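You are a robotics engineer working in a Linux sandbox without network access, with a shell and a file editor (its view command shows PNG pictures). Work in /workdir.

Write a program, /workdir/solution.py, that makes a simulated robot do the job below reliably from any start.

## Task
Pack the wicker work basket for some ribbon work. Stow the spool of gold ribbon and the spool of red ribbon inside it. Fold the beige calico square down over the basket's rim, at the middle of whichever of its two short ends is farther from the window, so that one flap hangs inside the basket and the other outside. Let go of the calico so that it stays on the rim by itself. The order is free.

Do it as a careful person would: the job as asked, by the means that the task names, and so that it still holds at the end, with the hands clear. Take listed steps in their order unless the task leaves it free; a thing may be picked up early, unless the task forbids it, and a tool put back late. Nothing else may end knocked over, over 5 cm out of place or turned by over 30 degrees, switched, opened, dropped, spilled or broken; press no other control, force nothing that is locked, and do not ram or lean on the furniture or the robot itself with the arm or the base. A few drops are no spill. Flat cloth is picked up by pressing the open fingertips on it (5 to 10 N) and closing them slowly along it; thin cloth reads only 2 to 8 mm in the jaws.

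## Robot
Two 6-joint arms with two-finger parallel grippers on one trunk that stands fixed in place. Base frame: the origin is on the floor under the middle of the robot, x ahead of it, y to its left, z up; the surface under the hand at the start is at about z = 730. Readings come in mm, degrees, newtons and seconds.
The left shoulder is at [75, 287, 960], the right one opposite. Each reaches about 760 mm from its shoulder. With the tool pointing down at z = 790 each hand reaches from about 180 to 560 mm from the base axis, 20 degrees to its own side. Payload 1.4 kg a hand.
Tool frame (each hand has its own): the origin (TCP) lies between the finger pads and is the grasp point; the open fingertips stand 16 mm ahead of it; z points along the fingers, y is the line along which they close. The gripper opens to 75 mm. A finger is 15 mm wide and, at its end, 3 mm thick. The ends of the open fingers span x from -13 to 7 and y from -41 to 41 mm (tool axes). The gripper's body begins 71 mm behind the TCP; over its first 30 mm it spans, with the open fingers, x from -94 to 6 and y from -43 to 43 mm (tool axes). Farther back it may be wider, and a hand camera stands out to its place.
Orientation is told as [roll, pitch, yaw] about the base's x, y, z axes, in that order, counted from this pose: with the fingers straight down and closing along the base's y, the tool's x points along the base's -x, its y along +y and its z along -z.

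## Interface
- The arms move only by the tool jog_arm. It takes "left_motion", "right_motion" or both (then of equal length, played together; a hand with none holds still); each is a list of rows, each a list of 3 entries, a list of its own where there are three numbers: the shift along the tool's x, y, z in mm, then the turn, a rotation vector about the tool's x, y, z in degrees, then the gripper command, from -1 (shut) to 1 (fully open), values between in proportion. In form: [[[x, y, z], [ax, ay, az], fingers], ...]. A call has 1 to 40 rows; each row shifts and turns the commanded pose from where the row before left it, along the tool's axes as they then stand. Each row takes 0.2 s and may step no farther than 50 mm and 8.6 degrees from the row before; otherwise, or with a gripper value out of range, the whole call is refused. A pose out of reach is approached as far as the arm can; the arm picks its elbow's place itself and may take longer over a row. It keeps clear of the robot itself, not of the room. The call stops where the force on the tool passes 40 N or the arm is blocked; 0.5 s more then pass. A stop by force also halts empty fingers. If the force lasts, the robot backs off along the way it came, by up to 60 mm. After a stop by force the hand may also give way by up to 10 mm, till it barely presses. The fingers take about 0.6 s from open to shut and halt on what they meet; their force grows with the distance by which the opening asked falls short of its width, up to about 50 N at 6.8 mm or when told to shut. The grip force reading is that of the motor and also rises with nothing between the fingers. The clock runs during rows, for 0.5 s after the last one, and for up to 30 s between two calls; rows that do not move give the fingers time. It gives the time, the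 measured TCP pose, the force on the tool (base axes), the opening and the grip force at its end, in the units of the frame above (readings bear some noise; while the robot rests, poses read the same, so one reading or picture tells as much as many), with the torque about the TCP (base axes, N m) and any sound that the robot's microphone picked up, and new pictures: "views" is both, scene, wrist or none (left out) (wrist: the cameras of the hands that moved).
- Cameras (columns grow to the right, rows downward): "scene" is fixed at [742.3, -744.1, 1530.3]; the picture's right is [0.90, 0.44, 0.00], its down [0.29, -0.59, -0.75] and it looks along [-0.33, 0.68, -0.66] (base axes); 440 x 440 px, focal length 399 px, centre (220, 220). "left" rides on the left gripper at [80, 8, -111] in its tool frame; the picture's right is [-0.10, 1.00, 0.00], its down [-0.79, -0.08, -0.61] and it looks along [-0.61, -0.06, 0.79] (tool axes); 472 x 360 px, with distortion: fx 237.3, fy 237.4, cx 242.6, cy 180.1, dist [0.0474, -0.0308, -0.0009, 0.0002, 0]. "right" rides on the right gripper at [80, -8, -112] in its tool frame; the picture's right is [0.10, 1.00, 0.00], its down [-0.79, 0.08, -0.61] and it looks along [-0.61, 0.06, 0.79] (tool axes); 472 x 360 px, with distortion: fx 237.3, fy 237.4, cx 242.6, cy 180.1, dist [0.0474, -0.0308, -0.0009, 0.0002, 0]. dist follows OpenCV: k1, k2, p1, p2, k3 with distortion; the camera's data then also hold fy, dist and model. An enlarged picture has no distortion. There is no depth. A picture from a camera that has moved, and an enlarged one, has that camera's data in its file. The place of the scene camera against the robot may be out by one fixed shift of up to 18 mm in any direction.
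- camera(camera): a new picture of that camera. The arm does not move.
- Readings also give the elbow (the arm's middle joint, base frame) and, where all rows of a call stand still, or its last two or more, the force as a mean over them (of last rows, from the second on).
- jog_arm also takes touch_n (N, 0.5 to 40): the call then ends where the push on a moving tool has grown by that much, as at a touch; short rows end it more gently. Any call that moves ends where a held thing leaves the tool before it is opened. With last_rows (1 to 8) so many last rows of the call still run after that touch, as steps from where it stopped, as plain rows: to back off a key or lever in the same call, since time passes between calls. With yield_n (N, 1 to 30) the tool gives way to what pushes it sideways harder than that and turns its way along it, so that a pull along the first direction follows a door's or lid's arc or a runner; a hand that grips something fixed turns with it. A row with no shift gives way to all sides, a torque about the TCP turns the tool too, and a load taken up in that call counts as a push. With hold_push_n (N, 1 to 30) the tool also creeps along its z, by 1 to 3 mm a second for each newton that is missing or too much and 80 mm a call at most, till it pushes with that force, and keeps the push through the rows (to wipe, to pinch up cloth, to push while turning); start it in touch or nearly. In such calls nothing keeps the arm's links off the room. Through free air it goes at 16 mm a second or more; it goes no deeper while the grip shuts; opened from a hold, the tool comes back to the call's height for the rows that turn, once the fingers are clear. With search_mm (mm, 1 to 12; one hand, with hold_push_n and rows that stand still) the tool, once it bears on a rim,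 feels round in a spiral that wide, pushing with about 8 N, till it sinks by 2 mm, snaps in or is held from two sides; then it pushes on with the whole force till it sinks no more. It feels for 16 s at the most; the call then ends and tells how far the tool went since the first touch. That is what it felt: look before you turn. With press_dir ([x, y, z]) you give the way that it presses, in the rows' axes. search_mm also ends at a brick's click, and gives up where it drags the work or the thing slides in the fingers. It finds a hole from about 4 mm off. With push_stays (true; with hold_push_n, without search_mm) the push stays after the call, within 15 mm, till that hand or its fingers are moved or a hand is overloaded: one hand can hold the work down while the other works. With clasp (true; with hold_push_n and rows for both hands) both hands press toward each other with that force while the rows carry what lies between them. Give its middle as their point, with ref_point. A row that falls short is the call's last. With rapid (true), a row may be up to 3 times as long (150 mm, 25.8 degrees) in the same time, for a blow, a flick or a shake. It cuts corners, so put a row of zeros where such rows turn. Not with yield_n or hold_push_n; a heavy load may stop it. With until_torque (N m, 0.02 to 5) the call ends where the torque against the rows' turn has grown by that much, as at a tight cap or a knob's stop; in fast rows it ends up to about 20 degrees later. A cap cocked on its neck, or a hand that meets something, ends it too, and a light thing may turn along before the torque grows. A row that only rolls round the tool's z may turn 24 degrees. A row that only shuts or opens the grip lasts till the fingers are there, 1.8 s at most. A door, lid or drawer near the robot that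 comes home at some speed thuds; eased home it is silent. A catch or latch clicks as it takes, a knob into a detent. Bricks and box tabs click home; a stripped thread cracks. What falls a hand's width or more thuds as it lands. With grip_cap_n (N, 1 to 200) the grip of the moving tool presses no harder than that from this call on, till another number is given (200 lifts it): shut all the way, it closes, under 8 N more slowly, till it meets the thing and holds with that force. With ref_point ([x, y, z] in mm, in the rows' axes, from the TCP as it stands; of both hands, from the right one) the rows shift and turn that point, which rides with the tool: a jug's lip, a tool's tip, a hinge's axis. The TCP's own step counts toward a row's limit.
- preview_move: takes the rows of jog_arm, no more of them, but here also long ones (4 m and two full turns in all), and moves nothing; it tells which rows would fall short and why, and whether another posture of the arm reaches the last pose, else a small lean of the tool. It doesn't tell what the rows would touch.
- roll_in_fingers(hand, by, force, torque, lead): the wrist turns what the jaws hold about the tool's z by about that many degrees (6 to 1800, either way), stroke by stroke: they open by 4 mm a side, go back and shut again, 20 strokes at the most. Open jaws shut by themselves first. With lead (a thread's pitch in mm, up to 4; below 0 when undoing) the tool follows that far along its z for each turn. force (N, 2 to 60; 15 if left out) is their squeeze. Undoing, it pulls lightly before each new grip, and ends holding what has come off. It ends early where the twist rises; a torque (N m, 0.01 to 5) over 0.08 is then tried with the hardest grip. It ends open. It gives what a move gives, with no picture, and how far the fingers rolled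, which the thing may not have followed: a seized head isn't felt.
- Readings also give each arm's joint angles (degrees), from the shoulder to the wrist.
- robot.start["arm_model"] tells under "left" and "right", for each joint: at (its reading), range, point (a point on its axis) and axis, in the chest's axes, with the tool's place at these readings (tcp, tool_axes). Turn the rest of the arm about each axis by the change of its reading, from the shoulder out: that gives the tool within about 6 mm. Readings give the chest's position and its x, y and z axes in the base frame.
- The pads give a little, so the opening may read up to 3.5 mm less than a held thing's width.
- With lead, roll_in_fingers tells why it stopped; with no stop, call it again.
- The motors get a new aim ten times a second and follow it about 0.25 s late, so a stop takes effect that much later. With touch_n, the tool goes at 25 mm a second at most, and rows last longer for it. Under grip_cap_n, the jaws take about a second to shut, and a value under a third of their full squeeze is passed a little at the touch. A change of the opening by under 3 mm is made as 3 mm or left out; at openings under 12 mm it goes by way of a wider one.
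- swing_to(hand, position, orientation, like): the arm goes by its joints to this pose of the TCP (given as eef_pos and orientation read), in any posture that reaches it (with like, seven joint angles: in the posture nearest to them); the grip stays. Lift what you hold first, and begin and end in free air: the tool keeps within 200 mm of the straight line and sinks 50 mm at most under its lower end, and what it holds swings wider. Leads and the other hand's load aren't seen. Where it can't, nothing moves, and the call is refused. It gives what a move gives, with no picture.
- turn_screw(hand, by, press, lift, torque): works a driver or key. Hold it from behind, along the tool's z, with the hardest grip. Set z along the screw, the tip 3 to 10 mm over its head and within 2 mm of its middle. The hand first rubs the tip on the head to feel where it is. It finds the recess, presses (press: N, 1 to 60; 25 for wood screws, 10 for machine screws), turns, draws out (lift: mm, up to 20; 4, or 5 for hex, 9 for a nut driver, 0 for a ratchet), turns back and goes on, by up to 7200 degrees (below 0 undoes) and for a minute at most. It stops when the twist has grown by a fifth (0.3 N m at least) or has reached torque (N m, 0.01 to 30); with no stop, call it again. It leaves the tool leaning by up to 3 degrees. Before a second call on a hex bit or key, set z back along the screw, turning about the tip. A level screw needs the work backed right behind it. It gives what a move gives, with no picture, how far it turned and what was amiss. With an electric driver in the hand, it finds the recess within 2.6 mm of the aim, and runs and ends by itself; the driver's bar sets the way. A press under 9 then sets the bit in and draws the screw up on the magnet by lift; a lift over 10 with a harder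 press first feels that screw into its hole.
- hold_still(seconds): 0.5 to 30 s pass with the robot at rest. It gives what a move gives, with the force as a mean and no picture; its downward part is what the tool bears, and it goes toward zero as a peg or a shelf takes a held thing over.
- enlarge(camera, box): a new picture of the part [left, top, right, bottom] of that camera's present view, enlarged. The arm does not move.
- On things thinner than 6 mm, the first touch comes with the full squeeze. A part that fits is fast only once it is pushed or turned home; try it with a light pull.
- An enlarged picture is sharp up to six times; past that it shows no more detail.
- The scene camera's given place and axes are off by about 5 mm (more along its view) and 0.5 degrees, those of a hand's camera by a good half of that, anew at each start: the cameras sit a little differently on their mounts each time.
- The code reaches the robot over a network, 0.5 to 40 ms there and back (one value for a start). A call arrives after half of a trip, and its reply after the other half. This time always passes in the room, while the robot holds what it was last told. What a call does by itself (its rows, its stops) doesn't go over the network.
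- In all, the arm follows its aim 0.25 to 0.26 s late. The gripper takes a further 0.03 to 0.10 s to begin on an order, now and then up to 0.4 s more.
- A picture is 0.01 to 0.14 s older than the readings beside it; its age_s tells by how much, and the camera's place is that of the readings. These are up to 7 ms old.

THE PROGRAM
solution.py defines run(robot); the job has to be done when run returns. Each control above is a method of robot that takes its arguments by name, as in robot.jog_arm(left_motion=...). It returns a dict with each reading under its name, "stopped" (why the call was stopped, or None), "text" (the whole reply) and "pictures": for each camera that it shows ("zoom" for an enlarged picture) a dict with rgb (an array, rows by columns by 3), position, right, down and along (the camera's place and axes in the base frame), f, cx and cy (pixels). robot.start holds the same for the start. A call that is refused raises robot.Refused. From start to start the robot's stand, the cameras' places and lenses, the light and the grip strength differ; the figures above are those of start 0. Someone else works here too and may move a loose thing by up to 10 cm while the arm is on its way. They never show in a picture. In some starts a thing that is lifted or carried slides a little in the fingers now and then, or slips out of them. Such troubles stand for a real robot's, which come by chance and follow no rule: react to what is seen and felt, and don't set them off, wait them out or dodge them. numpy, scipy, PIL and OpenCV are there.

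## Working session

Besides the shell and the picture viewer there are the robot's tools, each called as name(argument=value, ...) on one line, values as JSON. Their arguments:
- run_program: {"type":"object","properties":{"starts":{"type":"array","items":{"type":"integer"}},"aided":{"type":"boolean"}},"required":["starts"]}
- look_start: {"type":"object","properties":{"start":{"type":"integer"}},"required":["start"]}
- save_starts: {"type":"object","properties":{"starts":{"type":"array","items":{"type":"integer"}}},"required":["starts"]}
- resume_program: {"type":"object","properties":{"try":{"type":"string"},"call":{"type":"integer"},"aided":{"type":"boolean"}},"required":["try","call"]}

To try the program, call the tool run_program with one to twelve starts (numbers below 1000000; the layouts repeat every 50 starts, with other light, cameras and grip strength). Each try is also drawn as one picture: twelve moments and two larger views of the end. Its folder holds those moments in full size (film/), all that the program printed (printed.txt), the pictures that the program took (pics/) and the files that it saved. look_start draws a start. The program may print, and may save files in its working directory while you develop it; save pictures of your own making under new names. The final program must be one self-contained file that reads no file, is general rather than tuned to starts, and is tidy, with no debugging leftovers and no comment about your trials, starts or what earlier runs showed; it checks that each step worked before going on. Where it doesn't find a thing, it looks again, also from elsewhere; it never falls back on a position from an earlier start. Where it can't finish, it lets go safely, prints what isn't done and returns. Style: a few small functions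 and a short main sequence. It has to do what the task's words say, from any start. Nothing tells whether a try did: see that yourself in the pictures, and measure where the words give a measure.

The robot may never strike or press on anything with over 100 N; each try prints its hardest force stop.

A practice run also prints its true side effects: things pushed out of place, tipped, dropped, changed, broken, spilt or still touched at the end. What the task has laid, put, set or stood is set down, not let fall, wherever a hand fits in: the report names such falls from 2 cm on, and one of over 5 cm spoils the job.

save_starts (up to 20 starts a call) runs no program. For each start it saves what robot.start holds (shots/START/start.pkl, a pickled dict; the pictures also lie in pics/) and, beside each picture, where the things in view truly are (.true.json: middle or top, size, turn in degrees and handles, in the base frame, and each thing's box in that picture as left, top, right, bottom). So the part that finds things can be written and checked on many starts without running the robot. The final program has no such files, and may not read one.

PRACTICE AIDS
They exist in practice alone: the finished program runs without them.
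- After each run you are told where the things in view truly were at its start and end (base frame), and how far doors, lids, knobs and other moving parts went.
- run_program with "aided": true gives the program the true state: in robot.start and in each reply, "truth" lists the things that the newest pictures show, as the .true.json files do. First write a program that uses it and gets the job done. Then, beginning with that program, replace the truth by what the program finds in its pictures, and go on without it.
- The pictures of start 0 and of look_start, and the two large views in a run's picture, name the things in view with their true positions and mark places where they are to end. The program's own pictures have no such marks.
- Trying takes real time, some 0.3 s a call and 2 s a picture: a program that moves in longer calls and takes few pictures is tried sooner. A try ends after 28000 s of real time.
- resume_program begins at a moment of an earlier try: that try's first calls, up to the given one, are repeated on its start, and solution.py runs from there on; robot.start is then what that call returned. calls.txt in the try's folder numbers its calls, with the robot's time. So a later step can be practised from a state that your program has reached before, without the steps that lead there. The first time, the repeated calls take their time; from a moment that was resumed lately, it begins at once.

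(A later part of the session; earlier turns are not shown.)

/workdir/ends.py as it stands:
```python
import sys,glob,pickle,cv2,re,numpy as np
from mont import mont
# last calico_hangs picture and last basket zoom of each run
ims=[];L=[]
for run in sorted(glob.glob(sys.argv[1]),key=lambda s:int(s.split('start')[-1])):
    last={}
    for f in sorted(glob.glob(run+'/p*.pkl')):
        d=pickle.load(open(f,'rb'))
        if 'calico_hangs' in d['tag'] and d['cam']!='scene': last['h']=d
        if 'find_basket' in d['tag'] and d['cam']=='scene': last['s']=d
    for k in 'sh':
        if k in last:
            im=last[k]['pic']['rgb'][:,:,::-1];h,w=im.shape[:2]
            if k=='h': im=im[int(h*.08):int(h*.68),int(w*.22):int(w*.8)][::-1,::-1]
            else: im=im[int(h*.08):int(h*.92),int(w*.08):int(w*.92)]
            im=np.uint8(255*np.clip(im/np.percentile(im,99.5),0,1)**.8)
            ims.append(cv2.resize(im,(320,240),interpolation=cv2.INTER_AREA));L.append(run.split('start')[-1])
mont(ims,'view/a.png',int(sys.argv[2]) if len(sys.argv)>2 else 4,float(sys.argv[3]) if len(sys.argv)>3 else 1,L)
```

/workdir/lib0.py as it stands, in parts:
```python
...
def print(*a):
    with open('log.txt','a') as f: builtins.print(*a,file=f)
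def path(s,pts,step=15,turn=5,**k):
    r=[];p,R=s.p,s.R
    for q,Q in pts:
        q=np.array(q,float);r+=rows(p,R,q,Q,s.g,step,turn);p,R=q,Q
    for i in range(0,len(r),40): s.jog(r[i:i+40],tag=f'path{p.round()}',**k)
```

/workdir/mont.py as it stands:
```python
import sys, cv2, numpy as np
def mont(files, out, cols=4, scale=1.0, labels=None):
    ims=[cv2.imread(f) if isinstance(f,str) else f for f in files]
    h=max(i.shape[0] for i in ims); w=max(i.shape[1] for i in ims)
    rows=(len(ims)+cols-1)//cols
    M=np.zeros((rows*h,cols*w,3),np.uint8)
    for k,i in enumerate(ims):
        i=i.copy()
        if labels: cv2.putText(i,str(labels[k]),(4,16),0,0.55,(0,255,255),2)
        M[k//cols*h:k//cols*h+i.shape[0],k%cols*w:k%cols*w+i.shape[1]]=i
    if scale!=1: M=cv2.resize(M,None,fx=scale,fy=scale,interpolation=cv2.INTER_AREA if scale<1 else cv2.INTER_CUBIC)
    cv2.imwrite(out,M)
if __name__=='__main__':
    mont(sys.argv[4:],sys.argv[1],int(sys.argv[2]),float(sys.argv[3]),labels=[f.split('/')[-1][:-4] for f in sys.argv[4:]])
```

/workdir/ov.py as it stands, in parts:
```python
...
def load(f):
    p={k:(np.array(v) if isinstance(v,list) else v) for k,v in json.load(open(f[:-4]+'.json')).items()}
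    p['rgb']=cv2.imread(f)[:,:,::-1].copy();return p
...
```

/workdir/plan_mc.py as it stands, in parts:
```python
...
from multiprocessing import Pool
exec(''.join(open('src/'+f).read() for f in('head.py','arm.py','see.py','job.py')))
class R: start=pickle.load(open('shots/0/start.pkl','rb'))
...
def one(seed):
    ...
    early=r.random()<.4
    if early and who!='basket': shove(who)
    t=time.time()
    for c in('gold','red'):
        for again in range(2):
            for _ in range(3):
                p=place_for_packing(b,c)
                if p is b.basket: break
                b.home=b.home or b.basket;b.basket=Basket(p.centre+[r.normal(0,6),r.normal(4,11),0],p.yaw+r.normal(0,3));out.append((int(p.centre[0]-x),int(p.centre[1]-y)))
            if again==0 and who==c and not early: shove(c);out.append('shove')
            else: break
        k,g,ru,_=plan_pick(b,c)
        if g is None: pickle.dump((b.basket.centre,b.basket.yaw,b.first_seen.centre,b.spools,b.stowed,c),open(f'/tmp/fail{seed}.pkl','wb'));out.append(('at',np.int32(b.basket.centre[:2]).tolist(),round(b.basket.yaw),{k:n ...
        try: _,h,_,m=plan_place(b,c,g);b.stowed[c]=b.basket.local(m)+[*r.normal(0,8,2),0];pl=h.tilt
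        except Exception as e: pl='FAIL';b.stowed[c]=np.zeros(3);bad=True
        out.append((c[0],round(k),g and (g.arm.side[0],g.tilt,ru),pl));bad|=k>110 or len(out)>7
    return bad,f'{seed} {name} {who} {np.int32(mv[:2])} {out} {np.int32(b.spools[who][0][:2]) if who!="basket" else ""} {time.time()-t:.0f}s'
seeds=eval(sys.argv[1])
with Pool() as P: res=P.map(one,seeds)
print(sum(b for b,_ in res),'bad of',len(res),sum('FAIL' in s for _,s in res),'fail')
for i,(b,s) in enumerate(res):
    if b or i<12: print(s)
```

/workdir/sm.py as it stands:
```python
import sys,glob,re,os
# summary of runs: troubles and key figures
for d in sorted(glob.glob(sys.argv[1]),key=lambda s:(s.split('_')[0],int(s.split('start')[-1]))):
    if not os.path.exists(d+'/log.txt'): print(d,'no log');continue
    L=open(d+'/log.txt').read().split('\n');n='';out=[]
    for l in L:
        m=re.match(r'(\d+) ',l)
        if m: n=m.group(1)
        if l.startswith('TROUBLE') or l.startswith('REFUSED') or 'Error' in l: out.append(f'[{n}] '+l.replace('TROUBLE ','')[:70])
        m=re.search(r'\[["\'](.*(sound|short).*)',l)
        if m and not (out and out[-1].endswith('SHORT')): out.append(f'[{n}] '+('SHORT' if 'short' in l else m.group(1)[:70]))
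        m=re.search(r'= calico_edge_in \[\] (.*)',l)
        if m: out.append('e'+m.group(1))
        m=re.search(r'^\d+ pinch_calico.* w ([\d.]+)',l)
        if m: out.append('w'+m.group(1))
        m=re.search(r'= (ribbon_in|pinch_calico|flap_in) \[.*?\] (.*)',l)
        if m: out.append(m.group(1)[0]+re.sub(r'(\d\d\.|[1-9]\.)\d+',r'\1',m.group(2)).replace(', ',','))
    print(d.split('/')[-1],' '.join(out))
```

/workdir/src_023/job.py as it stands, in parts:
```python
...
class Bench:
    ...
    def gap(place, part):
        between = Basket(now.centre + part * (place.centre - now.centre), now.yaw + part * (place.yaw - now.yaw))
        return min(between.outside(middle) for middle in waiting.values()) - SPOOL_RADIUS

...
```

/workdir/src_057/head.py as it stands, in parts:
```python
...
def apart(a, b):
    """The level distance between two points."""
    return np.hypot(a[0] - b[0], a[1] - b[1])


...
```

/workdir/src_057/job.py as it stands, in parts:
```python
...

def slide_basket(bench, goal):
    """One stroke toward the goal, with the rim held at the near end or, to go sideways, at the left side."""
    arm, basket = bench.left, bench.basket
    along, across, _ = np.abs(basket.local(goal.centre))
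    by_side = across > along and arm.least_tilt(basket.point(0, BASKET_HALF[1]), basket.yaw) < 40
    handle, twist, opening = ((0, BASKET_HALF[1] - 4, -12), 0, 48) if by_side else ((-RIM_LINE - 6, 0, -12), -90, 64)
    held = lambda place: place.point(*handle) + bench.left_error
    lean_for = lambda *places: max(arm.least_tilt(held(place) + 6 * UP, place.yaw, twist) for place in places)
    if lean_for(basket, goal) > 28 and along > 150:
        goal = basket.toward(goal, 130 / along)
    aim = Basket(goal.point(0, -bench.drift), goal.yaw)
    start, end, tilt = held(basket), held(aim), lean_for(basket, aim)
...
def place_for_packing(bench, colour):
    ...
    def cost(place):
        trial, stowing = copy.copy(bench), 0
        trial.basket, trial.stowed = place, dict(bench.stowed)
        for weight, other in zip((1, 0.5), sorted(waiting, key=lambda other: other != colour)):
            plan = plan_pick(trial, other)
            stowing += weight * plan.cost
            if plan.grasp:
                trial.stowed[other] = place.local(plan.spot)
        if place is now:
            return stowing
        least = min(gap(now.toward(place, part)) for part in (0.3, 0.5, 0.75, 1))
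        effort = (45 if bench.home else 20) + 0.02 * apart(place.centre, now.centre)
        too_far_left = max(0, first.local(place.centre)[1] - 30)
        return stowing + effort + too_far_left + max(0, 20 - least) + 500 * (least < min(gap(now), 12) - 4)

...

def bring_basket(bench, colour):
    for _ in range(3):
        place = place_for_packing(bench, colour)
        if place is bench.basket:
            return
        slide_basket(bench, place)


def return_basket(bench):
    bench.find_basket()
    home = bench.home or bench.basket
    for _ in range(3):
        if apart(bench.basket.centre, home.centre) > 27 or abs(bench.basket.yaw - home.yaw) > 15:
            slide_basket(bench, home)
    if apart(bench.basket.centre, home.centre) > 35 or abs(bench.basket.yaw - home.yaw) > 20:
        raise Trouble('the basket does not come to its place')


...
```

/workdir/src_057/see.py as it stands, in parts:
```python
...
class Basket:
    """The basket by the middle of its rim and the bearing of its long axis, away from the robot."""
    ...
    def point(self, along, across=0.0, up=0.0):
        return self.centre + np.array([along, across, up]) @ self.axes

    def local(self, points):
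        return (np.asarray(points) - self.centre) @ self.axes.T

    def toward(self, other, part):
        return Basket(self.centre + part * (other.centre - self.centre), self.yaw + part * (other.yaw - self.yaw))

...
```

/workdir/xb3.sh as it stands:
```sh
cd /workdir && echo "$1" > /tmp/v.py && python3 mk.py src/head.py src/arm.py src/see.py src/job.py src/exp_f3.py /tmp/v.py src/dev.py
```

```bash
cd /workdir && cat > tags.py <<'E'
import pickle,glob,numpy as np,os,re,sys
from multiprocessing import Pool
def one(r):
    first=None;last=None;B=[]
    for f in sorted(glob.glob(r+'/p*.pkl')):
        d=pickle.load(open(f,'rb'));T=d.get('truth') or []
        t=[o for o in T if o['name']=='leather tag'];b=[o for o in T if o['name']=='work basket']
        if len(t)==3:
            t=np.array(sorted([*o['centre'][:2]] for o in t));first=t if first is None else first;last=t
        if b:
            k=[k for k in b[0] if 'turn' in k or 'yaw' in k][0];c=np.r_[b[0]['centre'][:2],b[0][k]]
            if not B or np.abs(c-B[-1])[:2].max()>15: B.append(c)
    if not B or first is None: return None
    return r[5:].replace('_start','_'),int(np.abs(last-first).max()),[np.int32(b-B[0]).tolist() for b in B[1:]]
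runs=[r for r in sorted(glob.glob('runs/0*_start*')) if os.path.exists(r+'/log.txt') and int(r[5:8])>=int(sys.argv[1]) and int(r[5:8]) not in range(35,44)]
R=[x for x in Pool(2).map(one,runs) if x]
print(len(R))
for x in R:
    if x[1]>0 or any(b[1]>32 for b in x[2]): print(x)
print(np.percentile([x[2][0][1] for x in R if x[2]],[0,10,50,90,100]),np.percentile([x[2][0][0] for x in R if x[2]],[0,10,50,90,100]))
E
python3 tags.py 24; grep -n "place_for_packing\|slide_basket" runs/058_start124/log.txt | grep -v "pic " | cut -d: -f2- | sed 's/ q \[.*\] / /' | cut -c1-160 | tail -42 | grep -v "park\|fingers"
```

```text
86
('024_19', 9, [[-214, 58, 3], [-211, 30, 3], [-3, 0, 6]])
('024_30', 0, [[-200, 44, 2], [-1, 1, 6]])
('025_35', 0, [[-218, 56, 4]])
('026_35', 0, [[-213, 56, 4]])
('029_37', 0, [[-154, 48, 3], [-3, 4, 9]])
('029_41', 0, [[-119, 46, 4], [-5, 17, 7]])
('029_43', 0, [[-20, 39, -4], [-2, 1, -4]])
('030_44', 0, [[-115, 36, 0], [-2, 12, 3]])
('031_47', 0, [[-229, 51, 1], [4, 6, 4]])
('031_49', 0, [[-143, 43, 1], [-12, 8, 4]])
('032_51', 0, [[-211, 47, 1], [-1, -9, 2]])
('032_53', 0, [[-142, 35, -2], [-4, -11, -2]])
('034_62', 0, [[-217, 29, 1], [-231, 61, 0], [2, 13, 0]])
('034_63', 0, [[-195, 43, 1], [-11, -4, 2]])
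('034_64', 0, [[-210, 36, -1], [0, -13, -2]])
('034_67', 0, [[-135, 47, 2], [0, -2, 6]])
('044_60', 0, [[-226, 3, -3], [-232, 36, -1], [-7, -19, -2]])
('044_63', 0, [[-193, 46, 0], [-199, 19, 0], [-15, 2, 4]])
('044_69', 0, [[-208, 54, 3], [-208, -3, 3], [-3, 6, 5]])
('044_71', 18, [[-116, 47, 4], [-111, 66, 0], [-4, 21, 8]])
('048_73', 0, [[-140, 50, 3], [-5, -1, 7]])
('048_74', 0, [[-242, 33, 2], [-3, -1, 3]])
('048_76', 0, [[-195, 34, -3], [-3, -12, -3]])
('058_124', 38, [[-257, 16, -8], [-239, 85, 2], [-16, 44, 4], [-14, 7, 2]])
('058_125', 0, [[-218, 38, 4], [-9, 11, 5]])
('058_129', 0, [[-142, 40, 5], [-9, -1, 8]])
('058_130', 0, [[-215, 49, 1], [-6, 3, 5]])
('058_131', 0, [[-217, 35, -2], [-9, -15, -2]])
[-13.    7.   25.   47.2  58. ] [-257.  -232.4 -211.  -115.   -19. ]
193 move<arrive<slide_basket<bring_basket l t 282.7 n 6 [480.0, 168.4, 809.8] [-0.2, -0.3, -10.4] F [-1.9, 2.0, 1.6] w 48.1 0.2  
194 move<arrive<slide_basket<bring_basket l t 283.5 n 1 [474.0, 169.9, 802.7] [0.3, 0.5, -9.9] F [4.5, -0.1, 0.1] w 48.1 0.2  
195 move<arrive<slide_basket<bring_basket l t 284.2 n 1 [474.7, 168.6, 804.2] [0.3, 0.5, -10.2] F [-5.4, 1.3, -1.8] w 48.1 0.1  
196 move<arrive<slide_basket<bring_basket l t 284.9 n 1 [476.6, 169.0, 806.3] [0.1, 0.2, -10.2] F [2.6, -1.1, -1.5] w 48.1 0.1  
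198 move<arrive<slide_basket<bring_basket l t 291.2 n 11 [478.6, 231.2, 811.4] [-3.3, -0.2, -1.8] F [3.2, -1.0, 2.1] w 8.4 29.3  
199 move<arrive<slide_basket<bring_basket l t 292.1 n 2 [477.9, 234.3, 810.7] [-2.9, -0.4, -1.6] F [-9.9, -0.6, 2.4] w 8.6 30.4  
200 move<arrive<slide_basket<bring_basket l t 293.1 n 2 [478.9, 240.5, 810.9] [-2.3, -0.5, -1.3] F [-4.0, -2.6, 2.7] w 8.9 31.5  
201 move<slide_basket<bring_basket<stow_spool l t 293.8 n 1 [478.7, 237.8, 811.9] [-1.6, -0.5, -1.5] F [0.2, 1.0, 2.9] w 8.9 32.4  
203 move<slide_basket<bring_basket<stow_spool l t 296.5 n 5 [476.1, 257.4, 862.4] [6.5, 0.8, -0.6] F [-0.3, 0.3, -2.1] w 48.1 0.0  
      = place_for_packing ['red'] (465, 146, 'yaw', 1.6)
      = place_for_packing ['red'] (465, 146, 'yaw', 1.7)
250 move<travel<slide_basket<return_basket l t 373.4 n 14 [312.7, 136.6, 938.2] [20.2, -0.5, -86.6] F [-0.4, 2.5, 0.7] w 62.9 0.0  
251 move<arrive<slide_basket<return_basket l t 375.1 n 6 [315.1, 133.0, 865.2] [20.1, 0.3, -86.7] F [-0.7, 2.6, 1.4] w 62.9 0.1  
253 move<arrive<slide_basket<return_basket l t 376.9 n 6 [314.5, 135.0, 807.6] [20.3, 0.0, -86.5] F [-1.5, -0.3, 1.5] w 62.9 0.0  
255 move<arrive<slide_basket<return_basket l t 388.0 n 31 [537.4, 73.1, 801.4] [15.0, 0.6, -90.2] F [-4.2, 0.9, 1.0] w 14.6 17.7  
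256 move<arrive<slide_basket<return_basket l t 389.6 n 4 [555.4, 66.1, 800.2] [18.2, -0.1, -91.5] F [-12.1, 8.9, 0.2] w 15.4 22.3  
257 move<arrive<slide_basket<return_basket l t 390.6 n 2 [559.4, 65.8, 799.8] [19.6, -0.2, -91.3] F [-7.5, 4.3, -1.2] w 15.1 22.0  
258 move<arrive<slide_basket<return_basket l t 391.5 n 2 [559.2, 65.2, 800.3] [19.6, -0.2, -91.4] F [-1.9, 0.9, -3.0] w 15.1 21.1  
259 move<slide_basket<return_basket<attempt l t 392.3 n 1 [552.6, 67.4, 800.1] [20.2, -0.3, -91.5] F [10.5, -6.9, -3.9] w 14.9 20.4  
261 move<slide_basket<return_basket<attempt l t 394.9 n 5 [541.8, 66.8, 884.2] [26.5, -0.2, -91.0] F [0.5, 0.6, -0.8] w 64.0 0.0  
266 move<travel<slide_basket<return_basket l t 404.6 n 17 [543.5, 96.1, 942.5] [25.0, -0.9, -85.0] F [-9.4, 7.4, -3.5] w 64.3 0.0  
267 move<arrive<slide_basket<return_basket l t 406.4 n 6 [547.8, 91.4, 866.6] [25.4, -0.3, -86.0] F [-5.6, 4.4, 1.3] w 64.3 0.0  
268 move<arrive<slide_basket<return_basket l t 407.2 n 1 [542.7, 92.8, 858.1] [24.5, 0.4, -86.3] F [-4.0, 2.6, 0.4] w 64.3 0.1  
269 move<arrive<slide_basket<return_basket l t 407.9 n 1 [542.6, 93.4, 858.7] [24.6, 0.7, -86.2] F [-5.7, 3.9, -1.8] w 64.3 0.1  
271 move<arrive<slide_basket<return_basket l t 409.9 n 6 [548.3, 90.4, 819.9] [25.9, -0.3, -86.1] F [4.1, -2.6, 1.4] w 64.3 0.0  
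272 move<arrive<slide_basket<return_basket l t 410.9 n 2 [544.8, 91.9, 809.0] [25.2, -0.2, -86.2] F [-0.5, 1.0, 1.3] w 64.3 0.1  
274 move<arrive<slide_basket<return_basket l t 417.5 n 9 [551.2, 51.3, 806.0] [22.8, 1.0, -89.3] F [-2.9, 4.4, 1.9] w 17.0 18.4  
275 move<arrive<slide_basket<return_basket l t 418.5 n 2 [555.0, 39.4, 804.5] [23.9, 0.4, -91.2] F [-1.3, 2.4, 1.3] w 17.6 21.5  
276 move<slide_basket<return_basket<attempt l t 419.2 n 1 [555.0, 40.2, 803.7] [25.1, -0.2, -92.1] F [6.0, -5.4, 1.9] w 17.8 23.6  
278 move<slide_basket<return_basket<attempt l t 422.3 n 5 [531.8, 40.5, 860.4] [26.1, -1.0, -93.0] F [8.3, -5.9, -1.3] w 63.7 0.0  
```

```bash
cd /workdir && python3 - <<'E'
s=open('src/job.py').read()
s=s.replace('''def slide_basket(bench, goal):
    """One stroke toward the goal, with the rim held at the near end or, to go sideways, at the left side."""
    arm, basket = bench.left, bench.basket
''','''def next_stop(bench, goal):
    """The goal, or a corner on the way if that leads far aside: going aslant would sweep what lies by the basket."""
    first = bench.first_seen
    drawn, other = sorted(first.local([bench.basket.centre, goal.centre]).tolist())
    return Basket(first.point(drawn[0], 10), first.yaw) if drawn[1] > 42 and other[0] > drawn[0] + 50 else goal


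def slide_basket(bench, goal):
    """One stroke toward the goal, with the rim held at the near end or, to go sideways, at the left side."""
    arm, basket, goal = bench.left, bench.basket, next_stop(bench, goal)
''')
s=s.replace("""        least = min(gap(now.toward(place, part)) for part in (0.3, 0.5, 0.75, 1))
""","""        least = min(gap(place), *(gap(now.toward(next_stop(bench, place), part)) for part in (0.3, 0.5, 0.75, 1)))
""")
s=s.replace("""def bring_basket(bench, colour):
    for _ in range(3):""","""def bring_basket(bench, colour):
    for _ in range(4):""")
s=s.replace("""    home = bench.home or bench.basket
    for _ in range(3):""","""    home = bench.home or bench.basket
    for _ in range(4):""")
open('src/job.py','w').write(s)
m=open('plan_mc.py').read()
m=m.replace("open('src/'+f)","open(sys.argv[2]+'/'+f)")
m=m.replace("for _ in range(3):\n                p=place","for _ in range(4):\n                p=place")
m=m.replace("                b.home=b.home or b.basket;","                if 'next_stop' in globals(): p=next_stop(b,p)\n                b.home=b.home or b.basket;")
m=m.replace("    return bad,f'","    left=[o for o in out if len(o)==2 and type(o[0]) is int and o[1]>52]\n    return bad,('LEFT ' if left else '')+f'")
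m=m.replace("sum('FAIL' in s for _,s in res),'fail')","sum('FAIL' in s for _,s in res),'fail',sum('LEFT' in s for _,s in res),'left')")
m=m.replace("if b or i<12: print(s)","if 'FAIL' in s or 'LEFT' in s: print(s[:170])")
open('plan_mc.py','w').write(m)
E
awk 'length>120' src/job.py; time timeout 560 python3 plan_mc.py 'range(108)' src
```

```text
real	9m20.009s
user	0m0.542s
sys	0m0.127s
```

```bash
cd /workdir && pkill -f plan_mc.py; export OMP_NUM_THREADS=1 OPENBLAS_NUM_THREADS=1; (nohup sh -c "python3 plan_mc.py '[s for s in range(108) if (s//6)%3]' src > mc_new.txt 2>&1; python3 plan_mc.py '[s for s in range(108) if (s//6)%3]' src_057 > mc_old.txt 2>&1" >/dev/null 2>&1 &); sleep 570; cat mc_new.txt
```

```text
7 bad of 72 2 fail 2 left
LEFT 14 C red [-57  68] [(-200, 30), ('g', 21, ('r', 32, 42), 26), 'shove', (-200, 75), ('r', 25, ('r', 32, 42), 32)] [547 -34] 14s
31 B red [85 38] [(-240, 15), ('g', 24, ('r', 32, 42), 32), 'shove', ('at', [459, 137], 1, {'gold': [34, -25]}), ('r', 400, None, 'FAIL')] [725   3] 19s
49 B red [-51 -34] [('at', [705, 110], 0, {}), ('g', 400, None, 'FAIL'), (-240, 0), ('r', 136, ('r', 32, 42), 47)] [588 -69] 5s
LEFT 86 C red [34 68] [(-200, 30), ('g', 21, ('r', 32, 42), 26), 'shove', (-200, 60), ('r', 69, ('r', 40, 42), 34)] [621 -23] 14s
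```

```bash
cd /workdir && for i in $(seq 56); do [ -s mc_old.txt ] && break; sleep 10; done; cat mc_old.txt
```

```text
7 bad of 72 2 fail 2 left
LEFT 14 C red [-57  68] [(-200, 30), ('g', 21, ('r', 32, 42), 26), 'shove', (-200, 75), ('r', 25, ('r', 32, 42), 32)] [547 -34] 13s
31 B red [85 38] [(-240, 15), ('g', 24, ('r', 32, 42), 32), 'shove', ('at', [459, 137], 1, {'gold': [34, -25]}), ('r', 400, None, 'FAIL')] [725   3] 19s
49 B red [-51 -34] [('at', [705, 110], 0, {}), ('g', 400, None, 'FAIL'), (-240, 0), ('r', 136, ('r', 32, 42), 47)] [588 -69] 5s
LEFT 86 C red [34 68] [(-200, 30), ('g', 21, ('r', 32, 42), 26), 'shove', (-200, 60), ('r', 69, ('r', 40, 42), 34)] [621 -23] 14s
```

```bash
cd /workdir && cat > src/exp_left.py <<'E'

_pfp=place_for_packing
def place_for_packing(bench,colour):
    goal=Basket(bench.first_seen.point(-215,70),bench.first_seen.yaw)
    if colour=='red' and apart(goal.centre,bench.basket.centre)>22: return goal
    return bench.basket if colour=='red' else _pfp(bench,colour)
E
python3 mk.py src/head.py src/arm.py src/see.py src/job.py src/exp_left.py src/dev.py
```

```text
(no output)
```

run_program(starts=[124,125,126], aided=true)

```text
start 124: the program ran to its end; ended at 284 s after 198 calls; force stops 0; side effects: none; picture: runs/059_start124/film.png
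truly, at the start (base frame, mm): ribbon spool middle [606.0, -193.0, 765.0], turned 32.0 degrees; work basket middle [705.0, 60.0, 775.0], turned 0.0 degrees; ribbon spool middle [640.0, -85.0, 765.0], turned -90.0 degrees; calico square middle [410.0, 101.0, 731.0], its own corners [[304.0, 201.0, 731.0], [306.0, 7.0, 732.0], [503.0, 8.0, 733.0], [501.0, 201.0, 732.0]], 100% lying open; woven pouch middle [393.0, -447.0, 747.0]; dotted lining middle [365.0, -578.0, 733.0], its own corners [[267.0, -512.0, 733.0], [368.0, -690.0, 734.0], [453.0, -621.0, 736.0], [373.0, -489.0, 746.0]], 100% lying open; gold strap end middle [370.0, -338.0, 732.0]; gold strap middle [484.0, -352.0, 760.0]; woven pouch middle [465.0, -326.0, 748.0]; flowered ribbon end middle [551.0, -518.0, 734.0]; leather tag middle [605.0, 244.0, 731.0], turned -82.0 degrees
truly, at the end (base frame, mm): ribbon spool middle [771.0, 58.0, 774.0], turned 73.0 degrees; work basket middle [692.0, 77.0, 775.0], turned 1.0 degrees; ribbon spool middle [681.0, 41.0, 774.0], turned -23.0 degrees; calico square middle [549.0, 85.0, 783.0], its own corners [[536.0, 184.0, 731.0], [512.0, 17.0, 736.0], [543.0, 8.0, 824.0], [590.0, 151.0, 739.0]], 24% lying open; dotted lining middle [365.0, -578.0, 733.0], its own corners [[267.0, -512.0, 733.0], [368.0, -690.0, 734.0], [453.0, -621.0, 736.0], [373.0, -489.0, 746.0]], 100% lying open; sponge middle [-60.0, 690.0, 816.0]; woven pouch middle [393.0, -447.0, 747.0]; pressing board middle [425.0, 490.0, 741.0], turned -90.0 degrees; gold strap end middle [370.0, -338.0, 732.0]; spray bottle middle [-50.0, 880.0, 935.0], turned -90.0 degrees; iron heat dial middle [450.0, 840.0, 817.0], turned to 0.0 degrees (shut 0.0, open 270.0); gold strap middle [484.0,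 -352.0, 760.0]; woven pouch middle [465.0, -326.0, 747.0]; flowered ribbon end middle [551.0, -518.0, 734.0]; iron middle [435.0, 840.0, 814.0], turned 0.0 degrees
truly, parts that move: iron heat dial turns from 0 (shut) to 270 (open) degrees: 0 at the start, 0 to 0 on the way, 0 at the end; eyelet press ram slides from 0 (shut) to 22 (open) mm: -0 at the start, -0 to -0 on the way, -0 at the end
done: calico on the rim
done: gold spool in the basket
done: red spool in the basket
done: basket back in its place

start 125: the program ran to its end; ended at 278 s after 194 calls; force stops 0; side effects: none; picture: runs/059_start125/film.png
truly, at the start (base frame, mm): ribbon spool middle [556.0, -143.0, 765.0], turned 32.0 degrees; work basket middle [655.0, 110.0, 775.0], turned 0.0 degrees; ribbon spool middle [590.0, -35.0, 765.0], turned -90.0 degrees; calico square middle [360.0, 151.0, 731.0], its own corners [[254.0, 251.0, 731.0], [256.0, 57.0, 732.0], [453.0, 58.0, 733.0], [451.0, 251.0, 732.0]], 100% lying open; woven pouch middle [343.0, -397.0, 747.0]; dotted lining middle [315.0, -528.0, 733.0], its own corners [[217.0, -462.0, 733.0], [318.0, -640.0, 734.0], [403.0, -571.0, 736.0], [323.0, -439.0, 746.0]], 100% lying open; gold strap end middle [320.0, -288.0, 732.0]; gold strap middle [434.0, -302.0, 760.0]; woven pouch middle [415.0, -276.0, 748.0]; flowered ribbon end middle [501.0, -468.0, 734.0]; leather tag middle [555.0, 294.0, 731.0], turned -82.0 degrees; flowered ribbon middle [564.0, -483.0, 734.0]; crochet hook middle [510.0, -116.0, 732.0], turned -90.0 degrees; leather tag middle [607.0, 290.0, 731.0], turned -91.0 degrees
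truly, at the end (base frame, mm): ribbon spool middle [735.0, 85.0, 774.0], turned 53.0 degrees; work basket middle [649.0, 122.0, 775.0], turned 4.0 degrees; ribbon spool middle [602.0, 78.0, 773.0], turned -49.0 degrees; calico square middle [524.0, 99.0, 783.0], its own corners [[496.0, 109.0, 797.0], [486.0, 52.0, 750.0], [543.0, 71.0, 739.0], [529.0, 101.0, 740.0]], 25% lying open; dotted lining middle [315.0, -528.0, 733.0], its own corners [[217.0, -462.0, 733.0], [318.0, -640.0, 734.0], [403.0, -571.0, 736.0], [323.0, -439.0, 746.0]], 100% lying open; woven pouch middle [343.0, -397.0, 747.0]; pressing board middle [375.0, 540.0, 741.0], turned -90.0 degrees; gold strap end middle [320.0, -288.0, 732.0]; sponge middle [-110.0, 740.0, 816.0]; flowered ribbon end middle [501.0, -468.0, 734.0]; gold strap middle [434.0, -302.0, 760.0]; woven pouch middle [415.0, -276.0, 747.0]
done: calico on the rim
done: gold spool in the basket
done: red spool in the basket
done: basket back in its place

start 126: the program ran to its end; ended at 269 s after 185 calls; force stops 0; side effects: none; picture: runs/059_start126/film.png
truly, at the start (base frame, mm): ribbon spool middle [556.0, -193.0, 765.0], turned 32.0 degrees; work basket middle [655.0, 60.0, 775.0], turned 0.0 degrees; ribbon spool middle [590.0, -85.0, 765.0], turned -90.0 degrees; calico square middle [360.0, 101.0, 731.0], its own corners [[254.0, 201.0, 731.0], [256.0, 7.0, 732.0], [453.0, 8.0, 733.0], [451.0, 201.0, 732.0]], 100% lying open; woven pouch middle [343.0, -447.0, 747.0]; dotted lining middle [315.0, -578.0, 733.0], its own corners [[217.0, -512.0, 733.0], [318.0, -690.0, 734.0], [403.0, -621.0, 736.0], [323.0, -489.0, 746.0]], 100% lying open; gold strap end middle [320.0,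 -338.0, 732.0]; gold strap middle [434.0, -352.0, 760.0]; woven pouch middle [415.0, -326.0, 748.0]; flowered ribbon end middle [501.0, -518.0, 734.0]; flowered ribbon middle [564.0, -533.0, 734.0]; gold ribbon middle [477.0, -208.0, 731.0]; leather tag middle [555.0, 244.0, 731.0], turned -82.0 degrees
truly, at the end (base frame, mm): ribbon spool middle [701.0, 12.0, 775.0], turned 43.0 degrees; work basket middle [646.0, 45.0, 775.0], turned -3.0 degrees; ribbon spool middle [651.0, 81.0, 774.0], turned -48.0 degrees; calico square middle [504.0, 51.0, 784.0], its own corners [[492.0, 78.0, 731.0], [458.0, 8.0, 732.0], [514.0, 17.0, 755.0], [519.0, 78.0, 748.0]], 21% lying open; dotted lining middle [315.0, -578.0, 733.0], its own corners [[217.0, -512.0, 733.0], [318.0, -690.0, 734.0], [403.0, -621.0, 736.0], [323.0, -489.0, 746.0]], 100% lying open; woven pouch middle [343.0, -447.0, 747.0]; pressing board middle [375.0, 490.0, 741.0], turned -90.0 degrees; gold strap end middle [320.0, -338.0, 732.0]; sponge middle [-110.0, 690.0, 816.0]; gold strap middle [434.0, -352.0, 760.0]; iron heat dial middle [400.0, 840.0, 817.0], turned to 0.0 degrees (shut 0.0, open 270.0); woven pouch middle [415.0, -326.0, 747.0]; flowered ribbon end middle [501.0, -518.0, 734.0]; iron middle [385.0, 840.0, 814.0], turned 0.0 degrees; heatproof iron rest middle [385.0, 840.0, 734.0], turned -90.0 degrees; spray bottle middle [-100.0, 880.0, 935.0], turned -90.0 degrees
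truly, parts that move: iron heat dial turns from 0 (shut) to 270 (open) degrees: 0 at the start, 0 to 0 on the way, 0 at the end; eyelet press lever turns from 0 (shut) to 40 (open) degrees: -0 at the start, -0 to -0 on the way, -0 at the end; eyelet press ram slides from 0 (shut) to 22 (open) mm: -0 at the start, -0 to -0 on the way, -0 at the end
done: calico on the rim
done: gold spool in the basket
done: red spool in the basket
done: basket back in its place
```

```bash
cd /workdir && cp final_057.py solution.py; python3 sm.py 'runs/059_*'; python3 tags.py 59
```

```text
059_start124 e50 e46 w1.9 e30 p140 f118. r[0.828,-2.] r[0.907,-2.] f134.
059_start125 e44 w1.4 e38 p148 f160. r[0.85,0.0] r[0.922,0.0] f106.
059_start126 e42 w1.7 e46 p156 f134. r[0.845,-2.] r[0.916,-4.] f126.
3
('059_124', 0, [[-237, 32, 2], [-213, 67, 1], [-205, 12, 1], [-13, 17, 1]])
('059_125', 1, [[-220, 26, 4], [-215, 70, 3], [-219, 6, 2], [-6, 12, 4]])
('059_126', 7, [[-218, 23, -2], [-221, 80, -4], [-227, 22, -4], [-9, -15, -3]])
[23.  23.6 26.  30.8 32. ] [-237.  -233.6 -220.  -218.4 -218. ]
```

```bash
cd /workdir && python3 ends.py 'runs/05[89]_*' 6 0.75
```

```text
(no output)
```

View /workdir/view/a.png

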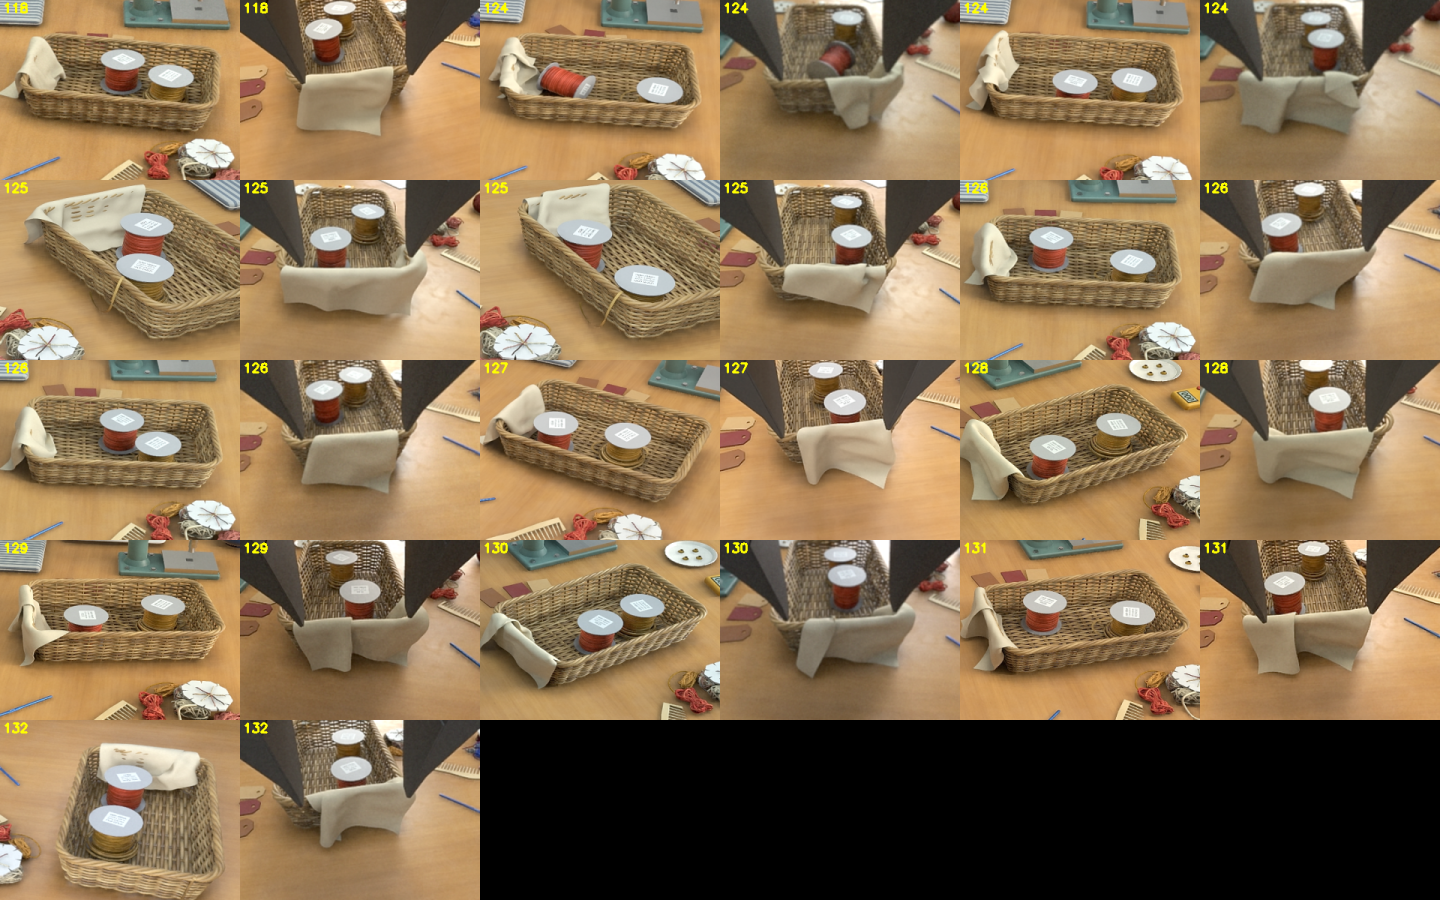

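```bash
cd /workdir && cat src/head.py src/arm.py src/see.py src/job.py > solution.py && cp solution.py final_060.py && cp -r src src_060 && awk 'length>120' solution.py; diff final_057.py solution.py
```

```text
783a784,790
> def next_stop(bench, goal):
>     """The goal, or a corner on the way if that leads far aside: going aslant would sweep what lies by the basket."""
>     first = bench.first_seen
>     drawn, other = sorted(first.local([bench.basket.centre, goal.centre]).tolist())
>     return Basket(first.point(drawn[0], 10), first.yaw) if drawn[1] > 42 and other[0] > drawn[0] + 50 else goal
> 
> 
786c793
<     arm, basket = bench.left, bench.basket
---
>     arm, basket, goal = bench.left, bench.basket, next_stop(bench, goal)
831c838
<         least = min(gap(now.toward(place, part)) for part in (0.3, 0.5, 0.75, 1))
---
>         least = min(gap(place), *(gap(now.toward(next_stop(bench, place), part)) for part in (0.3, 0.5, 0.75, 1)))
842c849
<     for _ in range(3):
---
>     for _ in range(4):
852c859
<     for _ in range(3):
---
>     for _ in range(4):
```

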